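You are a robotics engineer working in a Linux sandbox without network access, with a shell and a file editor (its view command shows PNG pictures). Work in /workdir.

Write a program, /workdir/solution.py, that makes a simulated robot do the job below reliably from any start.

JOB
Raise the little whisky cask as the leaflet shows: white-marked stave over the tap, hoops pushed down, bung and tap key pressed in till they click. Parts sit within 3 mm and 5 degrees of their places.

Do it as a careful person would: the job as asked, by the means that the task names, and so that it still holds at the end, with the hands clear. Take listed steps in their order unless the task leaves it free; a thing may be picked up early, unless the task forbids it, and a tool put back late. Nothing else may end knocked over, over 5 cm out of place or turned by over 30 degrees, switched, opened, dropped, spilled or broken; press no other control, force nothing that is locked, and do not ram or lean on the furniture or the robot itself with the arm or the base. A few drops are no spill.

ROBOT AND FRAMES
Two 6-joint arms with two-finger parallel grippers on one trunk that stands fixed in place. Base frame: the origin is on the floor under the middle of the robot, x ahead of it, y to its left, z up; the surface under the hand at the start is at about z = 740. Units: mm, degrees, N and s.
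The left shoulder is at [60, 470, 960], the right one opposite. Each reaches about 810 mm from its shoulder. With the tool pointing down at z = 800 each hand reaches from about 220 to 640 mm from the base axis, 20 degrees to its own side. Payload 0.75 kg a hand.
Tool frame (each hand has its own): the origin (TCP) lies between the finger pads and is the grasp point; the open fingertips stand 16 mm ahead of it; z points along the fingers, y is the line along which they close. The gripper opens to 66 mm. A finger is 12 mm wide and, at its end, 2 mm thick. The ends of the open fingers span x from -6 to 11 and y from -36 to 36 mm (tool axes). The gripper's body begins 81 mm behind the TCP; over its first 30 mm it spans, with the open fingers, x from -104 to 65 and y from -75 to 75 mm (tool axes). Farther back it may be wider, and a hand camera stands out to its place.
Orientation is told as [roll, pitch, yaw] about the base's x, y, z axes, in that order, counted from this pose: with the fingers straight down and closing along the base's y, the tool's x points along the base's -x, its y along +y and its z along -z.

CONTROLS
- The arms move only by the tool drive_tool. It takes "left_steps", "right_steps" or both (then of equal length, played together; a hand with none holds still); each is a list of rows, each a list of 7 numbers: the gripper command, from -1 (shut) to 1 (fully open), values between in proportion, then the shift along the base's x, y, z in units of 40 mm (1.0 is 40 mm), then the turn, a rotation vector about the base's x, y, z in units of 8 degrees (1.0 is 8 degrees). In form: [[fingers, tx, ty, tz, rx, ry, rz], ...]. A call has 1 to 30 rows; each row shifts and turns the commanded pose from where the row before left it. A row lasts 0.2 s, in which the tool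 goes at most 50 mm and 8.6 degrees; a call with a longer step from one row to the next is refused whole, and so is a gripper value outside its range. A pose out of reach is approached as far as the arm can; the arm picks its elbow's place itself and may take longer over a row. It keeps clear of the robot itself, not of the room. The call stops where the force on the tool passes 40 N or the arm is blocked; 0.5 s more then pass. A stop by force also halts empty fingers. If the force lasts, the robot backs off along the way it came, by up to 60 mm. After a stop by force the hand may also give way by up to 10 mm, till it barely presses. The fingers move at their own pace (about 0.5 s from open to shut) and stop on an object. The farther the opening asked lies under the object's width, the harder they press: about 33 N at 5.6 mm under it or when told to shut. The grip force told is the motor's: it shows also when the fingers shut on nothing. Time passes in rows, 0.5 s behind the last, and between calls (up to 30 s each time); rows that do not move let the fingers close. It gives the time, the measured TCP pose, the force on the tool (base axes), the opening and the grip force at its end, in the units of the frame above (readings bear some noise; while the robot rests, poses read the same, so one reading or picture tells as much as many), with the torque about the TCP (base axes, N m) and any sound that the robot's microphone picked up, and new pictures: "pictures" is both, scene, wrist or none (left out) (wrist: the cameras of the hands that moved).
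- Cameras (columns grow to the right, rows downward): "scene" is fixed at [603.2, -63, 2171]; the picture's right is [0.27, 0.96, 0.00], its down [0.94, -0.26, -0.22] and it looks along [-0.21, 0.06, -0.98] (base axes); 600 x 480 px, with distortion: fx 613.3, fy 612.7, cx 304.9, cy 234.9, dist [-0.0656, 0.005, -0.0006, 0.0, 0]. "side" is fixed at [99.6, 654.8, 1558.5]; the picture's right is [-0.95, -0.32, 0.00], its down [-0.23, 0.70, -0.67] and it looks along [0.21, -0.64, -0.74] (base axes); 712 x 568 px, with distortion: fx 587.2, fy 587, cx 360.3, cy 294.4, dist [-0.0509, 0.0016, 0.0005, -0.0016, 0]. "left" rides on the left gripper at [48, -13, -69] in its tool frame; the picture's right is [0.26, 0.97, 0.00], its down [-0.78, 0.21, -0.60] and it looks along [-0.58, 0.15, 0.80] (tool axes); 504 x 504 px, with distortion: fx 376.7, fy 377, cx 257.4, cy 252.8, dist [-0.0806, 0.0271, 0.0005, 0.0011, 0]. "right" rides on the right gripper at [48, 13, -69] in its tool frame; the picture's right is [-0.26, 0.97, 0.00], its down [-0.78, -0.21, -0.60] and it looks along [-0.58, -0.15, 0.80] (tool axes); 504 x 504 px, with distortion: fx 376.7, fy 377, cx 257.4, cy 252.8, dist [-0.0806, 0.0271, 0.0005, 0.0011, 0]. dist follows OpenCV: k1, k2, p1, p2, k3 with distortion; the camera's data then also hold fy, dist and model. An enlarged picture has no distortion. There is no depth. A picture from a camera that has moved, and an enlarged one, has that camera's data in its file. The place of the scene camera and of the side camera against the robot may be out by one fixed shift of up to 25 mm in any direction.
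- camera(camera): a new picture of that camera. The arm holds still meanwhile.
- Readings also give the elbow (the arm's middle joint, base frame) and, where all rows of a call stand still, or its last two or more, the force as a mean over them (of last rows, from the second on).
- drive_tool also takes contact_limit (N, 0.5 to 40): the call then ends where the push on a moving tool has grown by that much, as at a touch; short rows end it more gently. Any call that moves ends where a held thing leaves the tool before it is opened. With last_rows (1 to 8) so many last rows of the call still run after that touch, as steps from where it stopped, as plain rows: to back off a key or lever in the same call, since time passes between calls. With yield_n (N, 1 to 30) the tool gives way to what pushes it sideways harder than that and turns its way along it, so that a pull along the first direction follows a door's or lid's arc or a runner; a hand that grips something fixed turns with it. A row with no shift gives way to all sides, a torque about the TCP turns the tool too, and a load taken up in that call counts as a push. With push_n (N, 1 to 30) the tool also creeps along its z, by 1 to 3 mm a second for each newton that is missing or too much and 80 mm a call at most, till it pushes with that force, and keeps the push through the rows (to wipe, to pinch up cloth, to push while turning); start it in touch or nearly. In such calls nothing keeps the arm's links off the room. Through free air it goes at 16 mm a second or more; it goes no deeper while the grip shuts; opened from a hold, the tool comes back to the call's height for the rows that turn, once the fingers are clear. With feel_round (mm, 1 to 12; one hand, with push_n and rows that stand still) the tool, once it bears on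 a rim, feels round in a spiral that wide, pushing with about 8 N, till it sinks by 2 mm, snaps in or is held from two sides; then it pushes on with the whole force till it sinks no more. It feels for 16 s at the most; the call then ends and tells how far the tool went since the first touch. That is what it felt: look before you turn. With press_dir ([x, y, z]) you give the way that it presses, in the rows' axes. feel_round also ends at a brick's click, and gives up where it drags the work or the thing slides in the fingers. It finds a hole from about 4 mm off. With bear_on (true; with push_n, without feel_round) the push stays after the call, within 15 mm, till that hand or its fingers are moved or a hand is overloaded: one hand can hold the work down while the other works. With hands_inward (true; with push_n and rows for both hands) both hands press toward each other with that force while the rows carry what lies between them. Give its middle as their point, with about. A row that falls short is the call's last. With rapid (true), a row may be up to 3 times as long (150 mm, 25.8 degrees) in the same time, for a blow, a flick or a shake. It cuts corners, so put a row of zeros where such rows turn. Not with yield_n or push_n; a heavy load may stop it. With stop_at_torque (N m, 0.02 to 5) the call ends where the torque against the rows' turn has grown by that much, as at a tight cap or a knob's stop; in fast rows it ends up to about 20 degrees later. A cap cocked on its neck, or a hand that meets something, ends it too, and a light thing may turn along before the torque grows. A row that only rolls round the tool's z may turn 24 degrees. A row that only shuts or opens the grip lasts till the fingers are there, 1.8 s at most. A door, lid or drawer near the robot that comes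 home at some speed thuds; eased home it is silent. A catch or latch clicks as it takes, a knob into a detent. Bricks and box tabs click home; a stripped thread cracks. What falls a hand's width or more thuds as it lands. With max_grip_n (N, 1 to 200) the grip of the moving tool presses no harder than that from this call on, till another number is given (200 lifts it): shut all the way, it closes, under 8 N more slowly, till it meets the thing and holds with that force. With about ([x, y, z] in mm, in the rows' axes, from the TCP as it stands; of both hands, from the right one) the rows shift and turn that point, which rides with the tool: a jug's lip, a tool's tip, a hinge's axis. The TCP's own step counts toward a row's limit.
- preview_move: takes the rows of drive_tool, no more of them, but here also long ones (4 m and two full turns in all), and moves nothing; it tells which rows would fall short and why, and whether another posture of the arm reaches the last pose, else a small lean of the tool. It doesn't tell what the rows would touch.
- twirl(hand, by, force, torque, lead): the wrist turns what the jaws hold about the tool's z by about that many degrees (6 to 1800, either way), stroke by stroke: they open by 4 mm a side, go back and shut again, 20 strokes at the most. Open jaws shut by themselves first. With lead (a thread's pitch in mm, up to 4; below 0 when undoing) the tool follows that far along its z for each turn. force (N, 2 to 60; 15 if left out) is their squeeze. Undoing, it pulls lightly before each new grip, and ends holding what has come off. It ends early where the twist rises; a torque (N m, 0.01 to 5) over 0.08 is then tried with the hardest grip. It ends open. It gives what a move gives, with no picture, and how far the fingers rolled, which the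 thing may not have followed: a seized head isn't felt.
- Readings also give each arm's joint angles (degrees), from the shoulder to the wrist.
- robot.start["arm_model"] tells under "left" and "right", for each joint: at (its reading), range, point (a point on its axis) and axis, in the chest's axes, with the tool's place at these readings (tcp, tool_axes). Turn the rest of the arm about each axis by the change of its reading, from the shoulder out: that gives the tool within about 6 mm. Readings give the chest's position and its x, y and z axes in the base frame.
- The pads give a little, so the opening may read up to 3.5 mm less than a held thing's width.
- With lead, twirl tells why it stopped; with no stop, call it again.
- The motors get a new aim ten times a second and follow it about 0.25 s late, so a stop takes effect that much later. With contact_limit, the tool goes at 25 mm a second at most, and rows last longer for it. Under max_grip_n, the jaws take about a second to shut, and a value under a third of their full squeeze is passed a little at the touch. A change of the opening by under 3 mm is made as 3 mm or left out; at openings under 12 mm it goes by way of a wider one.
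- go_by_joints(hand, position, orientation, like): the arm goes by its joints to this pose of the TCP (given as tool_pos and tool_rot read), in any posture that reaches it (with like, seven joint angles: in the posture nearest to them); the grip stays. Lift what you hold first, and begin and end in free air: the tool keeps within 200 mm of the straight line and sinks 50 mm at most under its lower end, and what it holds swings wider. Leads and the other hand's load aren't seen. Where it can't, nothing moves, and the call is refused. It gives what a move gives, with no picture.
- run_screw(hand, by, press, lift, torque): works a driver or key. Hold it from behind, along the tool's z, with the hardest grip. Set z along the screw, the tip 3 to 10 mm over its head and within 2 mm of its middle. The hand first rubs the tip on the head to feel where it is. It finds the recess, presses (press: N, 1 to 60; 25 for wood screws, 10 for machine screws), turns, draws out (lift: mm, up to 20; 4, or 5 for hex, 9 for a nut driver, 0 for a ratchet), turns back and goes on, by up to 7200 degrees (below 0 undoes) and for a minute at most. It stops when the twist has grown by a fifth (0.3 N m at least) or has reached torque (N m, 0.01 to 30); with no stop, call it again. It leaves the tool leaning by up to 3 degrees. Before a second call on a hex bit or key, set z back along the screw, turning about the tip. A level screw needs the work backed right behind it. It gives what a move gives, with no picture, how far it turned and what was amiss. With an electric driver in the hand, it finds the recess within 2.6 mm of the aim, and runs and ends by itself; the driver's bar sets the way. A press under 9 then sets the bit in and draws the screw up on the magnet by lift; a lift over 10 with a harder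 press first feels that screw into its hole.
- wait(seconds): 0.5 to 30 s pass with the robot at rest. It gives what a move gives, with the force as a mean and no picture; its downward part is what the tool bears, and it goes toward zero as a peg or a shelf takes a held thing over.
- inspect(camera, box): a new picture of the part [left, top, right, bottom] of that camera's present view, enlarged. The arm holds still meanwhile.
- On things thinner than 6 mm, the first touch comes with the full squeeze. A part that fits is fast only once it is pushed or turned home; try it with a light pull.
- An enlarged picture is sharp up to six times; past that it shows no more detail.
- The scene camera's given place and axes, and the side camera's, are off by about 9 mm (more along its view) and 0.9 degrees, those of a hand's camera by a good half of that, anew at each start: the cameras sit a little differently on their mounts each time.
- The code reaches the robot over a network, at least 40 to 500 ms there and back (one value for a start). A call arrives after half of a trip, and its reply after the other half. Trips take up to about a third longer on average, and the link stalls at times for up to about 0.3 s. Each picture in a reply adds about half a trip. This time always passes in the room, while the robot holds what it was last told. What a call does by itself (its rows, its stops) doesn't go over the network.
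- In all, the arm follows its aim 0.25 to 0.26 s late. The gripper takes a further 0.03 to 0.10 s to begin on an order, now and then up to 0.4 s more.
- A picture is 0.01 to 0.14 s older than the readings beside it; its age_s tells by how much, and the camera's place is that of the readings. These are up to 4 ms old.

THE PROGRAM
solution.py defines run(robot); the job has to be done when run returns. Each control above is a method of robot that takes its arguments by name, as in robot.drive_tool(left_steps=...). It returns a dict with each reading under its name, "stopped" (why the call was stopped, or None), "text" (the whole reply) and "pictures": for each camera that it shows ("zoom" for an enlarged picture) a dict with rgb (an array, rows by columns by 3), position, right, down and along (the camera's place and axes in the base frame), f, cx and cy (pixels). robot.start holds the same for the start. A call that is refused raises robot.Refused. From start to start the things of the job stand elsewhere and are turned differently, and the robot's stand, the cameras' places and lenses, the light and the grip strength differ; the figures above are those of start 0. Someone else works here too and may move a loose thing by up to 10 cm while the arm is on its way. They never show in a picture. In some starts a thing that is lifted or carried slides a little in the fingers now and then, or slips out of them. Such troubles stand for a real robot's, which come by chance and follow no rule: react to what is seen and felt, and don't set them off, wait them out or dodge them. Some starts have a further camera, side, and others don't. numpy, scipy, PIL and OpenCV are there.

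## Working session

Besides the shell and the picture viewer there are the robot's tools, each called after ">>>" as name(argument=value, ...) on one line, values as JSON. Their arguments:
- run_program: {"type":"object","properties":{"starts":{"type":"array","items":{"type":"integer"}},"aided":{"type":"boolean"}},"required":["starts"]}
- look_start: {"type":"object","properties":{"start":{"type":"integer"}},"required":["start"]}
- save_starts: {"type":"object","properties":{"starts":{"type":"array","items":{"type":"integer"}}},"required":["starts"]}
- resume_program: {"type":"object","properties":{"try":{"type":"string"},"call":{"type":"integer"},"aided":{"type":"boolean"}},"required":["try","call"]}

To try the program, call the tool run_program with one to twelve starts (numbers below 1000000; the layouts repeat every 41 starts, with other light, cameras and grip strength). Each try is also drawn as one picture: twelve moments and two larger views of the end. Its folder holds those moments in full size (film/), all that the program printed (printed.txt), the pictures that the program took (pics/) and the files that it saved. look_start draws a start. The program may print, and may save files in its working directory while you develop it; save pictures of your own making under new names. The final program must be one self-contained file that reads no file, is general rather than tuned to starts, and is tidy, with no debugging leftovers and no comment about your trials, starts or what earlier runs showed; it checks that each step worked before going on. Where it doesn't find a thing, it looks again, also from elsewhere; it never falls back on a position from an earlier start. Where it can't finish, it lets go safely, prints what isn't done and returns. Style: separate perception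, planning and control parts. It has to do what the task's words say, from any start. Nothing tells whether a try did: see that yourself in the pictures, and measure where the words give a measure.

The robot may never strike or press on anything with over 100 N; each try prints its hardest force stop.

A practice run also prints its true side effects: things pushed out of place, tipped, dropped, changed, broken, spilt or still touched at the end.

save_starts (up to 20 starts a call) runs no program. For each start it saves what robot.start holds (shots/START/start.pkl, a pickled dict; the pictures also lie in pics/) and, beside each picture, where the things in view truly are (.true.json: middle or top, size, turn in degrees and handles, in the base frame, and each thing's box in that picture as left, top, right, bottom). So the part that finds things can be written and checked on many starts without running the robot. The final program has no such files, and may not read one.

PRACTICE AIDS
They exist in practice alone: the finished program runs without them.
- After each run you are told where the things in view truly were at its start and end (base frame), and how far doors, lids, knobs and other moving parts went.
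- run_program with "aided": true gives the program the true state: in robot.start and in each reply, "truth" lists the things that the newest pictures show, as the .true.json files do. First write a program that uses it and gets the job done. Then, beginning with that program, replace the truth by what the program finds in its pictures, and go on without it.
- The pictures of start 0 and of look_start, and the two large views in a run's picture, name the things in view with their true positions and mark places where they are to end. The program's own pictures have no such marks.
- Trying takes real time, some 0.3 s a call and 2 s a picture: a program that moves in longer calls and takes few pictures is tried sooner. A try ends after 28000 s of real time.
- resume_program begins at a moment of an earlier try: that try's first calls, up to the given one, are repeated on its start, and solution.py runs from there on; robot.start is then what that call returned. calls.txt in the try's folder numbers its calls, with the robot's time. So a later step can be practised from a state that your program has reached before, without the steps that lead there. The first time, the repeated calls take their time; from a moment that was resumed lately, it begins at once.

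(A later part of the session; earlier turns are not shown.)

View /workdir/tmp/a.png

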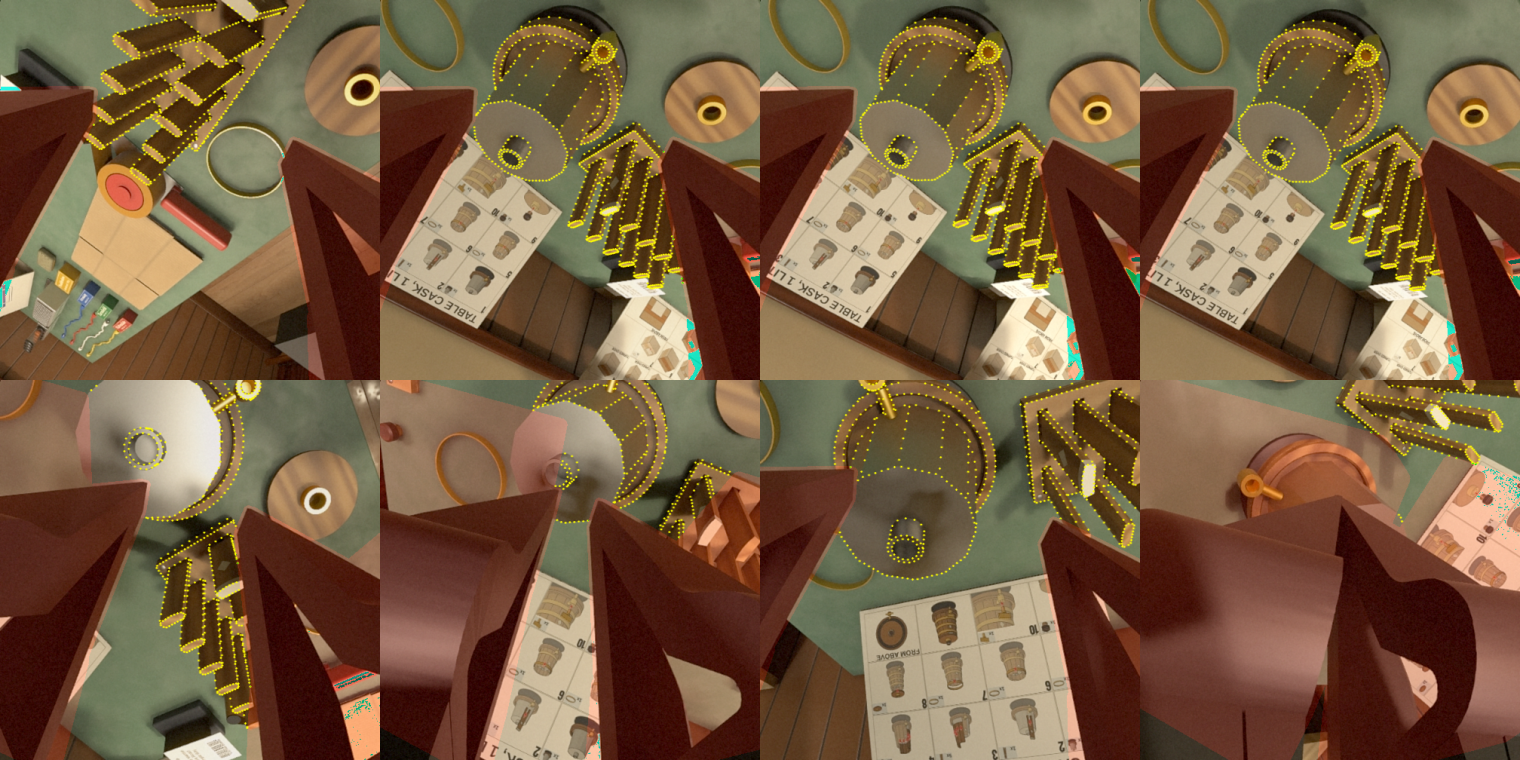

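```bash
cd /workdir && ls -la . src tmp runs | head -120
```

```text
.:
total 44
drwxr-xr-x  8 agent agent 4096 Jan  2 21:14 .
drwxr-xr-x 22 root  root  4096 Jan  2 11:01 ..
drwxr-xr-x  2 agent agent 4096 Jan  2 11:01 pics
drwxr-xr-x 10 agent agent 4096 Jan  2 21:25 runs
drwxr-xr-x 42 agent agent 4096 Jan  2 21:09 shots
-rw-r--r--  1 agent agent 4256 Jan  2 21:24 solution.py
drwxr-xr-x  2 agent agent 4096 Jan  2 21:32 src
drwxr-xr-x  3 agent agent 4096 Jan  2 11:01 start0
drwxr-xr-x  2 agent agent 4096 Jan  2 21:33 tmp

runs:
total 40
drwxr-xr-x 10 agent agent 4096 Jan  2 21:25 .
drwxr-xr-x  8 agent agent 4096 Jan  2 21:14 ..
drwxr-xr-x  3 agent agent 4096 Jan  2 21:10 003_start1
drwxr-xr-x  4 agent agent 4096 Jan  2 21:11 004_start2
drwxr-xr-x  4 agent agent 4096 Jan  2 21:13 005_start2
drwxr-xr-x  4 agent agent 4096 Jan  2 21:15 006_start2
drwxr-xr-x  4 agent agent 4096 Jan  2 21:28 007_start1
drwxr-xr-x  4 agent agent 4096 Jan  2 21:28 007_start10
drwxr-xr-x  4 agent agent 4096 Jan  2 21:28 007_start2
drwxr-xr-x  4 agent agent 4096 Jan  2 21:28 007_start6

src:
total 56
drwxr-xr-x 2 agent agent  4096 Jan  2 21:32 .
drwxr-xr-x 8 agent agent  4096 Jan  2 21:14 ..
-rw-r--r-- 1 agent agent  6110 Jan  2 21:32 10_geometry.py
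-rw-r--r-- 1 agent agent  7762 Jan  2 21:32 20_shapes.py
-rw-r--r-- 1 agent agent 12631 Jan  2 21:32 30_pictures.py
-rw-r--r-- 1 agent agent  5220 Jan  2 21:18 geo.py
-rw-r--r-- 1 agent agent  1798 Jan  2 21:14 kin0.py
-rw-r--r-- 1 agent agent  2098 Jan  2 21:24 kin1.py

tmp:
total 28432
drwxr-xr-x 2 agent agent    4096 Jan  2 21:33 .
drwxr-xr-x 8 agent agent    4096 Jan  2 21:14 ..
-rw-r--r-- 1 agent agent 1885537 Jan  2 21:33 a.png
-rw-r--r-- 1 agent agent 3134040 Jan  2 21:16 b.png
-rw-r--r-- 1 agent agent    1073 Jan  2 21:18 ba.py
-rw-r--r-- 1 agent agent    3260 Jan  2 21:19 ba2.py
-rw-r--r-- 1 agent agent    2049 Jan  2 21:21 ba3.py
-rw-r--r-- 1 agent agent 2248945 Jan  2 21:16 c.png
-rw-r--r-- 1 agent agent  199354 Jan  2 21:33 c1.pkl
-rw-r--r-- 1 agent agent    1669 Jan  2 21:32 c1.py
-rw-r--r-- 1 agent agent     906 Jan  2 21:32 dev.py
-rw-r--r-- 1 agent agent     557 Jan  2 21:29 f1.py
-rw-r--r-- 1 agent agent    2092 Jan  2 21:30 f2.py
-rw-r--r-- 1 agent agent    3476 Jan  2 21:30 f3.py
-rw-r--r-- 1 agent agent    1742 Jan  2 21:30 fing.pkl
-rw-r--r-- 1 agent agent    3035 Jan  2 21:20 g.pkl
-rw-r--r-- 1 agent agent    3063 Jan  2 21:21 g2.pkl
-rw-r--r-- 1 agent agent     613 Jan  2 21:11 grid.py
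-rw-r--r-- 1 agent agent 2546211 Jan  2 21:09 m0.png
-rw-r--r-- 1 agent agent 2748043 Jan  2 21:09 m12.png
-rw-r--r-- 1 agent agent 2463830 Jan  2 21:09 m18.png
-rw-r--r-- 1 agent agent 2644797 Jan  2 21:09 m24.png
-rw-r--r-- 1 agent agent 2595887 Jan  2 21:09 m30.png
-rw-r--r-- 1 agent agent 1711757 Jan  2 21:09 m36.png
-rw-r--r-- 1 agent agent 2617749 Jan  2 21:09 m6.png
-rw-r--r-- 1 agent agent    2909 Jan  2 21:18 model0.py
-rw-r--r-- 1 agent agent     666 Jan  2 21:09 mont.py
-rw-r--r-- 1 agent agent     457 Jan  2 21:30 nom.pkl
-rw-r--r-- 1 agent agent  313854 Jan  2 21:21 o00.png
-rw-r--r-- 1 agent agent  314859 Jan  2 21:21 o01.png
-rw-r--r-- 1 agent agent  319212 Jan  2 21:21 o02.png
-rw-r--r-- 1 agent agent  338623 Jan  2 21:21 o03.png
-rw-r--r-- 1 agent agent  365414 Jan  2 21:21 o04.png
-rw-r--r-- 1 agent agent  303438 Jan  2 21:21 o05.png
-rw-r--r-- 1 agent agent  363861 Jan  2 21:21 o06.png
-rw-r--r-- 1 agent agent  365584 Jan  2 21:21 o07.png
-rw-r--r-- 1 agent agent  357093 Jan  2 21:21 o08.png
-rw-r--r-- 1 agent agent  348238 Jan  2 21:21 o09.png
-rw-r--r-- 1 agent agent  313057 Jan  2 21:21 o10.png
-rw-r--r-- 1 agent agent  483693 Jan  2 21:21 o11.png
-rw-r--r-- 1 agent agent    2042 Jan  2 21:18 poses.pkl
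-rw-r--r-- 1 agent agent     426 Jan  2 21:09 tr.py
-rw-r--r-- 1 agent agent    1142 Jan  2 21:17 tri.py
```

```bash
cd /workdir && cat src/10_geometry.py src/20_shapes.py src/30_pictures.py
```

```text
"""Raise a small whisky cask: twelve staves, three hoops, lid, bung and tap key.

Parts of this file: geometry, the arms' kinematics, shapes of the things, perception,
planning, control, and the steps of the job.  Units are mm, degrees and N.
"""
import itertools

import cv2
import numpy as np
from scipy.spatial import ConvexHull
from scipy.spatial.transform import Rotation

cv2.setNumThreads(1)

# ======================================================================================
# Geometry
# ======================================================================================

EX, EY, EZ = np.eye(3)
RAD = np.pi / 180


def unit(v):
    v = np.asarray(v, float)
    return v / np.maximum(np.linalg.norm(v, axis=-1, keepdims=True), 1e-12)


def length(v):
    return float(np.linalg.norm(v))


def wrap(angle, period=360.0):
    return (angle + period / 2) % period - period / 2


def heading(azimuth):
    return np.array([np.cos(azimuth * RAD), np.sin(azimuth * RAD), 0.0])


def azimuth_of(v):
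    return float(np.degrees(np.arctan2(v[1], v[0])))


def angle_between(a, b):
    return float(np.degrees(np.arccos(np.clip(unit(a) @ unit(b), -1, 1))))


def turn(vector):
    """The rotation matrix of a rotation vector."""
    return cv2.Rodrigues(np.asarray(vector, float) * RAD)[0]


def turn_vector(matrix):
    return Rotation.from_matrix(matrix).as_rotvec(degrees=True)


def about_z(angle):
    c, s = np.cos(angle * RAD), np.sin(angle * RAD)
    return np.array([[c, -s, 0], [s, c, 0], [0, 0, 1.0]])


def about_y(angle):
    c, s = np.cos(angle * RAD), np.sin(angle * RAD)
    return np.array([[c, 0, s], [0, 1.0, 0], [-s, 0, c]])


def about_x(angle):
    c, s = np.cos(angle * RAD), np.sin(angle * RAD)
    return np.array([[1.0, 0, 0], [0, c, -s], [0, s, c]])


class Pose:
    """A rigid placement; a @ b is b, given in a's frame, seen from outside."""
    __slots__ = ("R", "t")

    def __init__(self, R=None, t=(0, 0, 0)):
        self.R = np.eye(3) if R is None else np.asarray(R, float)
        self.t = np.asarray(t, float)

    def __matmul__(self, other):
        return Pose(self.R @ other.R, self.R @ other.t + self.t)

    def __call__(self, points):
        return np.asarray(points, float) @ self.R.T + self.t

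    def inverse(self):
        return Pose(self.R.T, -self.R.T @ self.t)

    def local(self, points):
        return (np.asarray(points, float) - self.t) @ self.R

    def shifted(self, shift):
        return Pose(self.R, self.t + shift)

    def turned(self, vector, centre):
        R = turn(vector)
        return Pose(R @ self.R, R @ (self.t - centre) + centre)

    def moved(self, step):
        """Shifted by step[:3] and turned about its own origin by step[3:]."""
        return Pose(turn(step[3:]) @ self.R, self.t + step[:3])

    def step_to(self, other):
        return np.r_[other.t - self.t, turn_vector(other.R @ self.R.T)]


def standing(x, y, z, yaw=0.0):
    return Pose(about_z(yaw), (x, y, z))


def axes_from(z, y):
    """Axes with the given z, and y as near to the given one as can be."""
    z = unit(z)
    x = unit(np.cross(y, z))
    return np.column_stack([x, np.cross(z, x), z])


# ======================================================================================
# Kinematics
# ======================================================================================

HANDS = ("left", "right")
FINGERS_DOWN = np.diag([-1.0, 1.0, -1.0])
UPPER_ARM = np.array([60.0, 0.0, 300.0])
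FOREARM = 300.0
WRIST_TO_TCP = 199.7
JOINT_LOW = np.array([-175, -104, 2, -175, -105, -175.0])
JOINT_HIGH = np.array([175, 70, 178, 175, 126, 175.0])


def pose_from_reading(position, angles):
    return Pose(Rotation.from_euler("xyz", angles, degrees=True).as_matrix() @ FINGERS_DOWN, position)


def angles_of(pose):
    return Rotation.from_matrix(pose.R @ FINGERS_DOWN).as_euler("xyz", degrees=True)


class Chain:
    """One arm's links.  Joints count alike on both arms: the left one's readings are mirrored."""

    def __init__(self, hand, start):
        self.shoulder = np.array(start["arm_model"][hand]["point"][1]) + np.round(start["chest position"])
        self.signs = np.array([-1, 1, 1, -1, 1, -1.0]) if hand == "left" else np.ones(6)

    def joints_of(self, reading):
        return np.delete(np.array(reading, float), 2) * self.signs

    def links(self, q):
        """The tool's pose, and a point and the axis of each joint."""
        waist = about_z(q[0])
        fore = waist @ about_y(q[1] + q[2])
        rolled = fore @ about_z(q[3])
        tool = rolled @ about_y(q[4]) @ about_z(q[5])
        elbow = self.shoulder + waist @ about_y(q[1]) @ UPPER_ARM
        wrist = elbow + fore[:, 2] * FOREARM
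        points = np.array([self.shoulder, self.shoulder, elbow, wrist, wrist, wrist])
        axes = np.array([EZ, waist[:, 1], waist[:, 1], fore[:, 2], rolled[:, 1], tool[:, 2]])
        return Pose(tool, wrist + tool[:, 2] * WRIST_TO_TCP), points, axes

    def tool(self, q):
        return self.links(q)[0]

    def jacobian(self, q):
        """The tool's step (mm, degrees) for one degree of each joint."""
        tool, points, axes = self.links(q)
        return np.vstack([np.cross(axes, tool.t - points).T * RAD, axes.T])

    def solve(self, pose):
        """The joints for a pose (elbow up, wrist bent forward), or None if it is too far."""
        wrist = pose.t - pose.R[:, 2] * WRIST_TO_TCP - self.shoulder
        upper, bend = length(UPPER_ARM), np.arctan2(UPPER_ARM[0], UPPER_ARM[2])
        cosine = (wrist @ wrist - upper ** 2 - FOREARM ** 2) / (2 * upper * FOREARM)
        if abs(cosine) > 1:
            return None
        elbow = np.arccos(cosine)
        lean = np.arctan2(np.hypot(wrist[0], wrist[1]), wrist[2])
        lean -= np.arctan2(FOREARM * np.sin(elbow), upper + FOREARM * cosine) + bend
        q = np.degrees([np.arctan2(wrist[1], wrist[0]), lean, elbow + bend])
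        M = (about_z(q[0]) @ about_y(q[1] + q[2])).T @ pose.R
        rest = [np.arctan2(M[1, 2], M[0, 2]), np.arccos(np.clip(M[2, 2], -1, 1)), np.arctan2(M[2, 1], -M[2, 0])]
        return np.r_[q, np.degrees(rest)]


# ======================================================================================
# Shapes of the things, each in its own frame
# ======================================================================================

TABLE = 740.0


def line(a, b, count):
    """Points along a straight edge, each with its direction."""
    a, b = np.asarray(a, float), np.asarray(b, float)
    along = (np.arange(count) + 0.5) / count
    return np.c_[a + (b - a) * along[:, None], np.tile(unit(b - a), (count, 1))]


def outline(corners, spacing):
    pairs = zip(corners, np.roll(corners, -1, axis=0))
    return np.vstack([line(a, b, max(1, round(length(b - a) / spacing))) for a, b in pairs])


def circle(radius, z, count, x=0.0, y=0.0):
    a = (np.arange(count) + 0.5) / count * 2 * np.pi
    return np.c_[x + radius * np.cos(a), y + radius * np.sin(a), z + 0 * a, -np.sin(a), np.cos(a), 0 * a]


def flanks(radius, low, high, eye, count, x=0.0):
    """The two sides of an upright cylinder as the eye sees them."""
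    toward = eye - (x, 0, 0)
    half = np.degrees(np.arccos(min(radius / max(length(toward[:2]), 1e-6), 1)))
    feet = [radius * heading(azimuth_of(toward) + s * half) + (x, 0, 0) for s in (-1, 1)]
    return np.vstack([line(foot + low * EZ, foot + high * EZ, count) for foot in feet])


def box_corners(x0, x1, y0, y1, z):
    return np.array([[x0, y0, z], [x1, y0, z], [x1, y1, z], [x0, y1, z]], float)


class Solid:
    """A convex body, kept as its corners and its faces' planes."""

    def __init__(self, corners, planes=None):
        self.corners = np.asarray(corners, float)
        if planes is None:
            planes = np.unique(np.round(ConvexHull(self.corners).equations, 4), axis=0)
        self.planes = planes
        self.centre = (self.corners.min(0) + self.corners.max(0)) / 2
        self.radius = np.linalg.norm(self.corners - self.centre, axis=1).max()

    def placed(self, pose):
        normals = self.planes[:, :3] @ pose.R.T
        return Solid(pose(self.corners), np.c_[normals, self.planes[:, 3] - normals @ pose.t])

    def gap(self, points):
        """How far points lie outside (never too much), below 0 inside."""
        return (points @ self.planes[:, :3].T + self.planes[:, 3]).max(-1)

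    def hides(self, points, eye, grown=-0.25):
        result = np.zeros(len(points), bool)
        passing = np.linalg.norm(np.cross(unit(points - eye), self.centre - eye), axis=1) < self.radius + 3
        if passing.any():
            start = points[passing] @ self.planes[:, :3].T + self.planes[:, 3] - grown
            rate = (self.planes[:, :3] @ eye + self.planes[:, 3] - grown) - start
            with np.errstate(all="ignore"):
                cross = -start / rate
            enter = np.where(rate < 0, cross, 0).max(1)
            leave = np.where(rate >= 0, cross, 1).min(1)
            result[passing] = np.maximum(enter, 0) < np.minimum(leave, 1)
        return result


def drum(radius, low, high, x=0.0, sides=20):
    return Solid(np.vstack([circle(radius, z, sides, x)[:, :3] for z in (low, high)]))


def ring_solids(inner, outer, low, high, pieces=12):
    angles = np.linspace(0, 360 / pieces, 3)
    piece = Solid([r * heading(a) + z * EZ for a in angles for r in (inner, outer) for z in (low, high)])
    return [piece.placed(Pose(about_z(360 / pieces * k))) for k in range(pieces)]


class Shape:
    """Edges to look for, and the solids that hide edges and stand in the hands' way."""
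    fixed_edges = np.zeros((0, 6))
    solids = ()

    def edges(self, eye):
        return self.fixed_edges


class BaseShape(Shape):
    """The stand with its groove, the twelve-sided liner and the tap.  The tap points along +x."""
    FLOOR, RIM, TOP, NECK = 62.2, 71.9, 168.4, 188.1
    FOOT_APOTHEM, TOP_APOTHEM = 57.0, 47.8
    TAP_X, TAP_TOP, TAP_BOTTOM, TAP_RADIUS, PIPE = 89.2, 92.1, 70.1, 10.3, 78.4

    def __init__(self):
        corners = np.array([heading(15 + 30 * k) for k in range(12)]) / np.cos(15 * RAD)
        top = corners * self.TOP_APOTHEM + self.TOP * EZ
        foot = corners * self.FOOT_APOTHEM + self.FLOOR * EZ
        self.fixed_edges = np.vstack(
            [outline(top, 4), outline(foot, 10)] + [line(a, b, 7) for a, b in zip(top, foot)]
            + [circle(11.8, self.NECK, 20), circle(9.0, self.NECK, 16), circle(11.8, self.TOP, 12),
               circle(77.1, self.RIM, 90), circle(68.7, self.RIM, 72), circle(77.1, 46.6, 40),
               circle(self.TAP_RADIUS, self.TAP_TOP, 24, self.TAP_X), circle(6.3, self.TAP_TOP, 14, self.TAP_X)])
        self.solids = [Solid(np.vstack([top, foot])), drum(11.8, self.TOP, self.NECK), drum(77.1, 46.6, self.FLOOR, sides=32),
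                       drum(self.TAP_RADIUS, self.TAP_BOTTOM, self.TAP_TOP, self.TAP_X)]
        self.solids += ring_solids(69.3, 77.1, self.FLOOR, self.RIM)

    def edges(self, eye):
        across = unit(np.cross(EX, eye - self.PIPE * EZ)) * 4.5
        pipe = [line((57, 0, self.PIPE) + s * across, (77, 0, self.PIPE) + s * across, 5) for s in (-1, 1)]
        return np.vstack([self.fixed_edges, flanks(11.8, self.TOP, self.NECK, eye, 4), *pipe,
                          flanks(self.TAP_RADIUS, self.TAP_BOTTOM, self.TAP_TOP, eye, 4, self.TAP_X)])


class StaveShape(Shape):
    """The origin is in the middle of the foot; z runs to the narrow top, the rounded side faces -y."""
    LENGTH, THICKNESS = 140.0, 9.0

    def __init__(self):
        def section(outer, inner, z):
            return np.array([[-inner, 4.5, z], [inner, 4.5, z], [outer, -2.4, z], [outer / 2, -4.0, z],
                             [0, -4.5, z], [-outer / 2, -4.0, z], [-outer, -2.4, z]])
        top, foot = section(13.75, 11.6, self.LENGTH), section(16.6, 14.9, 0.0)
        sides = [line(top[k], foot[k], 12) for k in (0, 1, 2, 6)]
        self.fixed_edges = np.vstack([outline(top, 3.5), outline(foot, 5), *sides])
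        self.solids = [Solid(np.vstack([top, foot]))]


class RackShape(Shape):
    """The board with two rows of six slots.  The origin is under the first slot."""
    TOP, SLOT_FLOOR = 21.7, 5.0
    SLOTS = [(64.0 * row, 37.0 * place) for place in range(6) for row in range(2)]

    def __init__(self):
        top = box_corners(-27.9, 92.0, -17.4, 202.7, self.TOP)
        foot = top * (1, 1, 0)
        slots = [outline(box_corners(x - 17.9, x + 17.9, y - 5.6, y + 5.6, self.TOP), 8) for x, y in self.SLOTS]
        self.fixed_edges = np.vstack([outline(top, 5), outline(foot, 12), *slots])
        self.solids = [Solid(np.vstack([top, foot]))]

    def slot(self, index):
        return standing(*self.SLOTS[index], self.SLOT_FLOOR)


FINGERTIP = np.array([3.2, 0.0, 16.3])


def finger_point(x, outward, z, side, width):
    return np.array([x, side * (width / 2 + outward), z])


def finger_edges(width):
    """The outline of the fingers that their own camera sees, in the tool's frame."""
    edges = []
    for side in (-1, 1):
        near, far = finger_point(8.0, 0, 16.4, side, width), finger_point(-1.7, -0.1, 16.1, side, width)
        edges += [line(near, far, 10)[1:-1], line(far, finger_point(-18.9, 4.7, -31, side, width), 24)[1:],
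                  line(near + (0, side * 2, 0), finger_point(17.6, 22.3, -31, side, width), 24)[1:24 if width > 45 else 12]]
    return np.vstack(edges)


def finger_solids(width):
    """Each finger's blade and its root."""
    blade = [(8, 0, 16.4), (-1.7, 0, 16.4), (8, 2, 16.4), (-1.7, 2, 16.4),
             (17.6, 4.7, -31), (-18.9, 4.7, -31), (17.6, 22.3, -31), (-18.9, 22.3, -31)]
    root = blade[4:] + [(x, d, -81) for x in (-36, 28) for d in (6, 42)]
    return [Solid([finger_point(*p, side, width) for p in part]) for side in (-1, 1) for part in (blade, root)]


BASE, STAVE, RACK = BaseShape(), StaveShape(), RackShape()


# ======================================================================================
# Perception: pictures, and the fitting of shapes to their edges
# ======================================================================================

class Shot:
    """A picture with its lens, and the camera's pose as far as it is known."""

    def __init__(self, picture):
        self.rgb = picture["rgb"]
        self.focal = np.array([picture["f"], picture.get("fy", picture["f"])])
        self.centre = np.array([picture["cx"], picture["cy"]])
        self.distortion = np.array(picture.get("dist", np.zeros(5)), float)
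        u, _, vt = np.linalg.svd(np.column_stack([picture["right"], picture["down"], picture["along"]]))
        self.pose = Pose(u @ vt, picture["position"])
        self.size = np.array(self.rgb.shape[1::-1])
        self.tone = cv2.GaussianBlur(np.sqrt(self.rgb.astype(np.float32) + 6) * 16, (0, 0), 0.8)
        self.free = np.ones(self.rgb.shape[:2], np.uint8)
        self._grain = None

    def image_of(self, local):
        xy = local[..., :2] / np.maximum(local[..., 2:], 1.0)
        x, y = xy[..., 0], xy[..., 1]
        r2 = np.minimum(x * x + y * y, 2.0)
        k1, k2, p1, p2 = self.distortion[:4]
        k = 1 + k1 * r2 + k2 * r2 * r2
        bent = np.stack([x * k + 2 * p1 * x * y + p2 * (r2 + 2 * x * x), y * k + p1 * (r2 + 2 * y * y) + 2 * p2 * x * y], -1)
        return bent * self.focal + self.centre

    def project(self, points):
        return self.image_of(self.pose.local(points))

    def rays(self, pixels):
        lens = np.array([[self.focal[0], 0, self.centre[0]], [0, self.focal[1], self.centre[1]], [0, 0, 1]])
        flat = cv2.undistortPoints(np.array(pixels, float).reshape(-1, 1, 2), lens, self.distortion)[:, 0]
        return unit(np.c_[flat, np.ones(len(flat))]) @ self.pose.R.T

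    def on_level(self, pixels, z):
        rays = self.rays(pixels)
        return self.pose.t + rays * ((z - self.pose.t[2]) / np.minimum(rays[:, 2], -1e-3))[:, None]

    def shows(self, points):
        """Which points lie in the picture and not behind the camera's own fingers."""
        local = self.pose.local(points)
        pixels = self.image_of(local)
        inside = (pixels > 3).all(-1) & (pixels < self.size - 4).all(-1) & (local[..., 2] > 20)
        whole = np.clip(pixels, 0, self.size - 1).astype(int)
        return inside & (self.free[whole[..., 1], whole[..., 0]] > 0)

    def cover(self, points, margin=3):
        """Leave out of all searches what the hull of these points covers."""
        corners = cv2.convexHull(np.round(np.clip(self.project(points), -3000, 3000)).astype(np.int32))
        cv2.fillConvexPoly(self.free, corners, 0)
        cv2.polylines(self.free, [corners], True, 0, 2 * margin + 1)

    def edge_normals(self, edges):
        pixels = self.project(edges[:, :3])
        along = unit(self.project(edges[:, :3] + 0.2 * edges[:, 3:]) - pixels)
        return pixels, np.c_[-along[:, 1], along[:, 0]]

    def grain(self, blur):
        """Per pixel, the direction of the edge there as a doubled angle; near 0 where there is none."""
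        if self._grain is None:
            gx, gy = cv2.Sobel(self.tone, cv2.CV_32F, 1, 0) / 8, cv2.Sobel(self.tone, cv2.CV_32F, 0, 1) / 8
            xx, yy, xy = (gx * gx).sum(2), (gy * gy).sum(2), (gx * gy).sum(2)
            self._grain = np.dstack([xx - yy, 2 * xy]) / (xx + yy + 9)[..., None]
        return cv2.GaussianBlur(self._grain * self.free[..., None], (0, 0), blur)

    def sample(self, image, pixels):
        pixels = np.asarray(pixels, np.float32)
        flat = pixels.reshape(-1, pixels.shape[-2], 2)
        values = cv2.remap(image, flat, None, cv2.INTER_LINEAR, borderMode=cv2.BORDER_REPLICATE)
        return values.reshape(pixels.shape[:-1] + image.shape[2:])

    def find_edges(self, pixels, normals, reach, faintest=1.5):
        """For each pixel, how far along its normal the likeliest edge lies, and whether there is one."""
        steps = np.arange(-reach - 2, reach + 3)
        across = pixels[:, None] + normals[:, None] * steps[None, :, None]
        along = np.c_[-normals[:, 1], normals[:, 0]][:, None]
        profile = sum(self.sample(self.tone, across + k * along) for k in (-2, -1, 0, 1, 2)) / 5
        slope = np.linalg.norm(profile[:, 2:] - profile[:, :-2], axis=2) / 2
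        middle, steps = slope[:, 1:-1], steps[2:-2]
        peak = (middle >= slope[:, 2:]) & (middle > slope[:, :-2]) & (middle > faintest)
        merit = peak * np.sqrt(np.minimum(middle, 25)) * np.exp(-0.5 * (steps / (0.6 * reach)) ** 2)
        best, rows = merit.argmax(1), np.arange(len(pixels))
        a, b, c = (slope[rows, best + k] for k in range(3))
        return steps[best] + 0.5 * (a - c) / np.minimum(a - 2 * b + c, -1e-6), merit[rows, best] > 0


def doubled(normals):
    return np.stack([normals[..., 0] ** 2 - normals[..., 1] ** 2, 2 * normals[..., 0] * normals[..., 1]], -1)


def placed_edges(shape, pose, eye):
    edges = shape.edges(pose.local(eye))
    return np.c_[pose(edges[:, :3]), edges[:, 3:] @ pose.R.T]


def unhidden(points, eye, solids, grown=-0.25):
    keep = np.ones(len(points), bool)
    for solid in solids:
        keep[keep] = ~solid.hides(points[keep], eye, grown)
    return keep


def seen_edges(shot, things, others=(), clipped=True):
    """The edges of (shape, pose) pairs that the shot should show; other solids may hide them."""
    eye = shot.pose.t
    edges = np.vstack([placed_edges(shape, pose, eye) for shape, pose in things])
    if clipped:
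        edges = edges[shot.shows(edges[:, :3])]
    edges = edges[np.abs((unit(edges[:, :3] - eye) * edges[:, 3:]).sum(1)) < 0.995]
    edges = edges[unhidden(edges[:, :3], eye, [s.placed(pose) for shape, pose in things for s in shape.solids])]
    return edges[unhidden(edges[:, :3], eye, others, 0.8)]


class Fit:
    """The outcome of fitting edges: a step along the allowed motions, and how well it is known."""

    def __init__(self, step, information, support, count):
        self.step, self.information, self.support, self.count = step, information, support, count


def fit_edges(shot, edges, centre, spread, reaches=(6, 4, 3, 2), motions=np.eye(6), start=None):
    """Move edges rigidly (shift, turn about centre) onto the picture's edges.

    The move is a mix of the rows of motions, each expected within its spread.
    """
    prior = np.diag(1 / np.asarray(spread, float) ** 2)
    step = np.zeros(len(motions)) if start is None else np.array(start, float)
    information, support = 0 * prior, 0.0
    for reach in reaches if len(edges) >= 6 else ():
        move = step @ motions
        R = turn(move[3:])
        arms = (edges[:, :3] - centre) @ R.T
        moved = np.c_[arms + centre + move[:3], edges[:, 3:] @ R.T]
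        pixels, normals = shot.edge_normals(moved)
        offset, found = shot.find_edges(pixels, normals, reach)
        found &= shot.shows(moved[:, :3])
        per_mm = np.stack([((shot.project(moved[:, :3] + 0.01 * e) - pixels) * normals).sum(1) * 100 for e in np.eye(3)], 1)
        J = (np.c_[per_mm, np.cross(arms, per_mm) * RAD] @ motions.T)[found]
        offset, change = offset[found], np.zeros(len(step))
        for scale in (reach, reach / 2, reach / 3, reach / 4, reach / 4):
            weight = 1 / (1 + ((offset - J @ change) / scale) ** 2) ** 2 / max(1.0, np.sqrt(len(offset)) / 4)
            information = J.T @ (J * weight[:, None])
            change = np.linalg.solve(information + prior, J.T @ (weight * offset) - prior @ step)
        step = step + change
        support = float((np.abs(offset - J @ change) < 0.8).sum()) / len(edges)
    return Fit(step, information, support, len(edges))


def best_shifts(shot, edges, reach, blur, count, variants=((0, 1.0),)):
    """Slide the edges' image over the picture, also turned and scaled: the best (score, pixels)."""
    pixels, normals = shot.edge_normals(edges)
    middle, pad = pixels.mean(0), 3 * reach
    grain = cv2.copyMakeBorder(shot.grain(blur), pad, pad, pad, pad, cv2.BORDER_CONSTANT)
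    planes = [np.ascontiguousarray(grain[..., k]) for k in (0, 1)]
    results = []
    for angle, scale in variants:
        R = about_z(angle)[:2, :2]
        varied = (pixels - middle) @ R.T * scale + middle
        score = np.zeros((2 * reach + 1, 2 * reach + 1), np.float32)
        for (x, y), weights in zip(np.round(varied).astype(int) + pad, doubled(normals @ R.T).tolist()):
            if reach <= x < grain.shape[1] - reach and reach <= y < grain.shape[0] - reach:
                for plane, weight in zip(planes, weights):
                    score += weight * plane[y - reach:y + reach + 1, x - reach:x + reach + 1]
        for _ in range(count):
            y, x = np.unravel_index(score.argmax(), score.shape)
            results.append((float(score[y, x]) / len(edges), varied + (x - reach, y - reach)))
            score[max(y - 5, 0):y + 6, max(x - 5, 0):x + 6] = -1e9
    return sorted(results, key=lambda result: -result[0])[:count]


def step_to_pixels(shot, points, pixels, centre, spread, motions=np.eye(6)):
    """The mix of motions that brings the points' image to these pixels."""
    def image(step):
        move = step @ motions
        return shot.project((points - centre) @ turn(move[3:]).T + centre + move[:3]).ravel()
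    step, prior = np.zeros(len(motions)), np.diag(1 / np.asarray(spread, float) ** 2)
    for _ in range(3):
        now = image(step)
        J = np.stack([(image(step + 0.01 * e) - now) * 100 for e in np.eye(len(step))], 1)
        weight = 1 / len(points)
        step = step + np.linalg.solve(weight * J.T @ J + prior, weight * J.T @ (pixels.ravel() - now) - prior @ step)
    return step


def locate_camera(shot, things, others, spread, search):
    """Correct the shot's pose by things whose places are known; search is the doubt in pixels."""
    before, starts = shot.pose, [np.zeros(6)]
    if search > 5:
        edges = seen_edges(shot, things, others, clipped=False)
        pixels = shot.project(edges[:, :3])
        edges = edges[(pixels > -search).all(1) & (pixels < shot.size + search).all(1)]
        if len(edges) < 20:
            return Fit(np.zeros(6), np.zeros((6, 6)), 0.0, 0)
        edges = edges[::max(1, len(edges) // 220)]
        variants = list(itertools.product((-5, -2.5, 0, 2.5, 5), (0.96, 1, 1.04))) if search > 25 else [(0, 1.0)]
        shifts = best_shifts(shot, edges, search, 2.0 if search > 25 else 1.3, 4 if search > 25 else 2, variants)
        starts = [step_to_pixels(shot, edges[:, :3], moved, before.t, spread) for _, moved in shifts]
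    best = None
    for step in starts:
        for reaches in ((7, 5, 4) if search > 25 else (5, 4), (3, 2, 2)):
            shot.pose = camera_after(before, step)
            edges = seen_edges(shot, things, others)
            shot.pose = before
            free, shot.free = shot.free, np.ones_like(shot.free)
            fit = fit_edges(shot, edges, before.t, spread, reaches, start=step)
            shot.free, step = free, fit.step
        if best is None or fit.support * np.sqrt(fit.count) > best.support * np.sqrt(best.count):
            best = fit
    shot.pose = camera_after(before, best.step)
    return best


def camera_after(camera, step):
    """The camera's pose if the things seem moved by this step about the camera's place."""
    R = turn(step[3:]).T
    return Pose(R @ camera.R, camera.t - R @ step[:3])


def cover_fingers(shot, tool, width):
    for side in (-1, 1):
        hump = [finger_point(x, d, z, side, width) for x in (0, 36) for d in (4, 30) for z in (-38, -50)]
        blade = finger_solids(width)[0 if side < 0 else 2].corners
        shot.cover(tool(blade), 3)
        shot.cover(tool(np.vstack([blade[4:], hump, finger_point(-30, 5, -50, side, width)])), 6)


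def find_mount(shot, tool, width):
    """The camera's pose in the tool's frame, from the outline of the fingers; and the fit."""
    told = shot.pose
    shot.pose = nominal = tool.inverse() @ told
    edges = finger_edges(width)
    shifts = np.array(list(itertools.product(np.arange(-16, 16.1), np.arange(-14, 14.1), np.arange(-14, 14.1, 2))))
    pixels = shot.project(edges[None, ::2, :3] + shifts[:, None])
    inside = (pixels > 0).all(2) & (pixels < shot.size - 1).all(2)
    grain = shot.sample(shot.grain(2.0), pixels)
    score = ((grain * doubled(shot.edge_normals(edges[::2])[1])).sum(2) * inside).sum(1)
    fit = fit_edges(shot, edges, nominal.t, (7, 7, 7, 0.5, 0.5, 0.5), (8, 6, 4, 3, 2, 2), start=np.r_[shifts[score.argmax()], 0, 0, 0])
    shot.pose = told
    return camera_after(nominal, fit.step), fit
```

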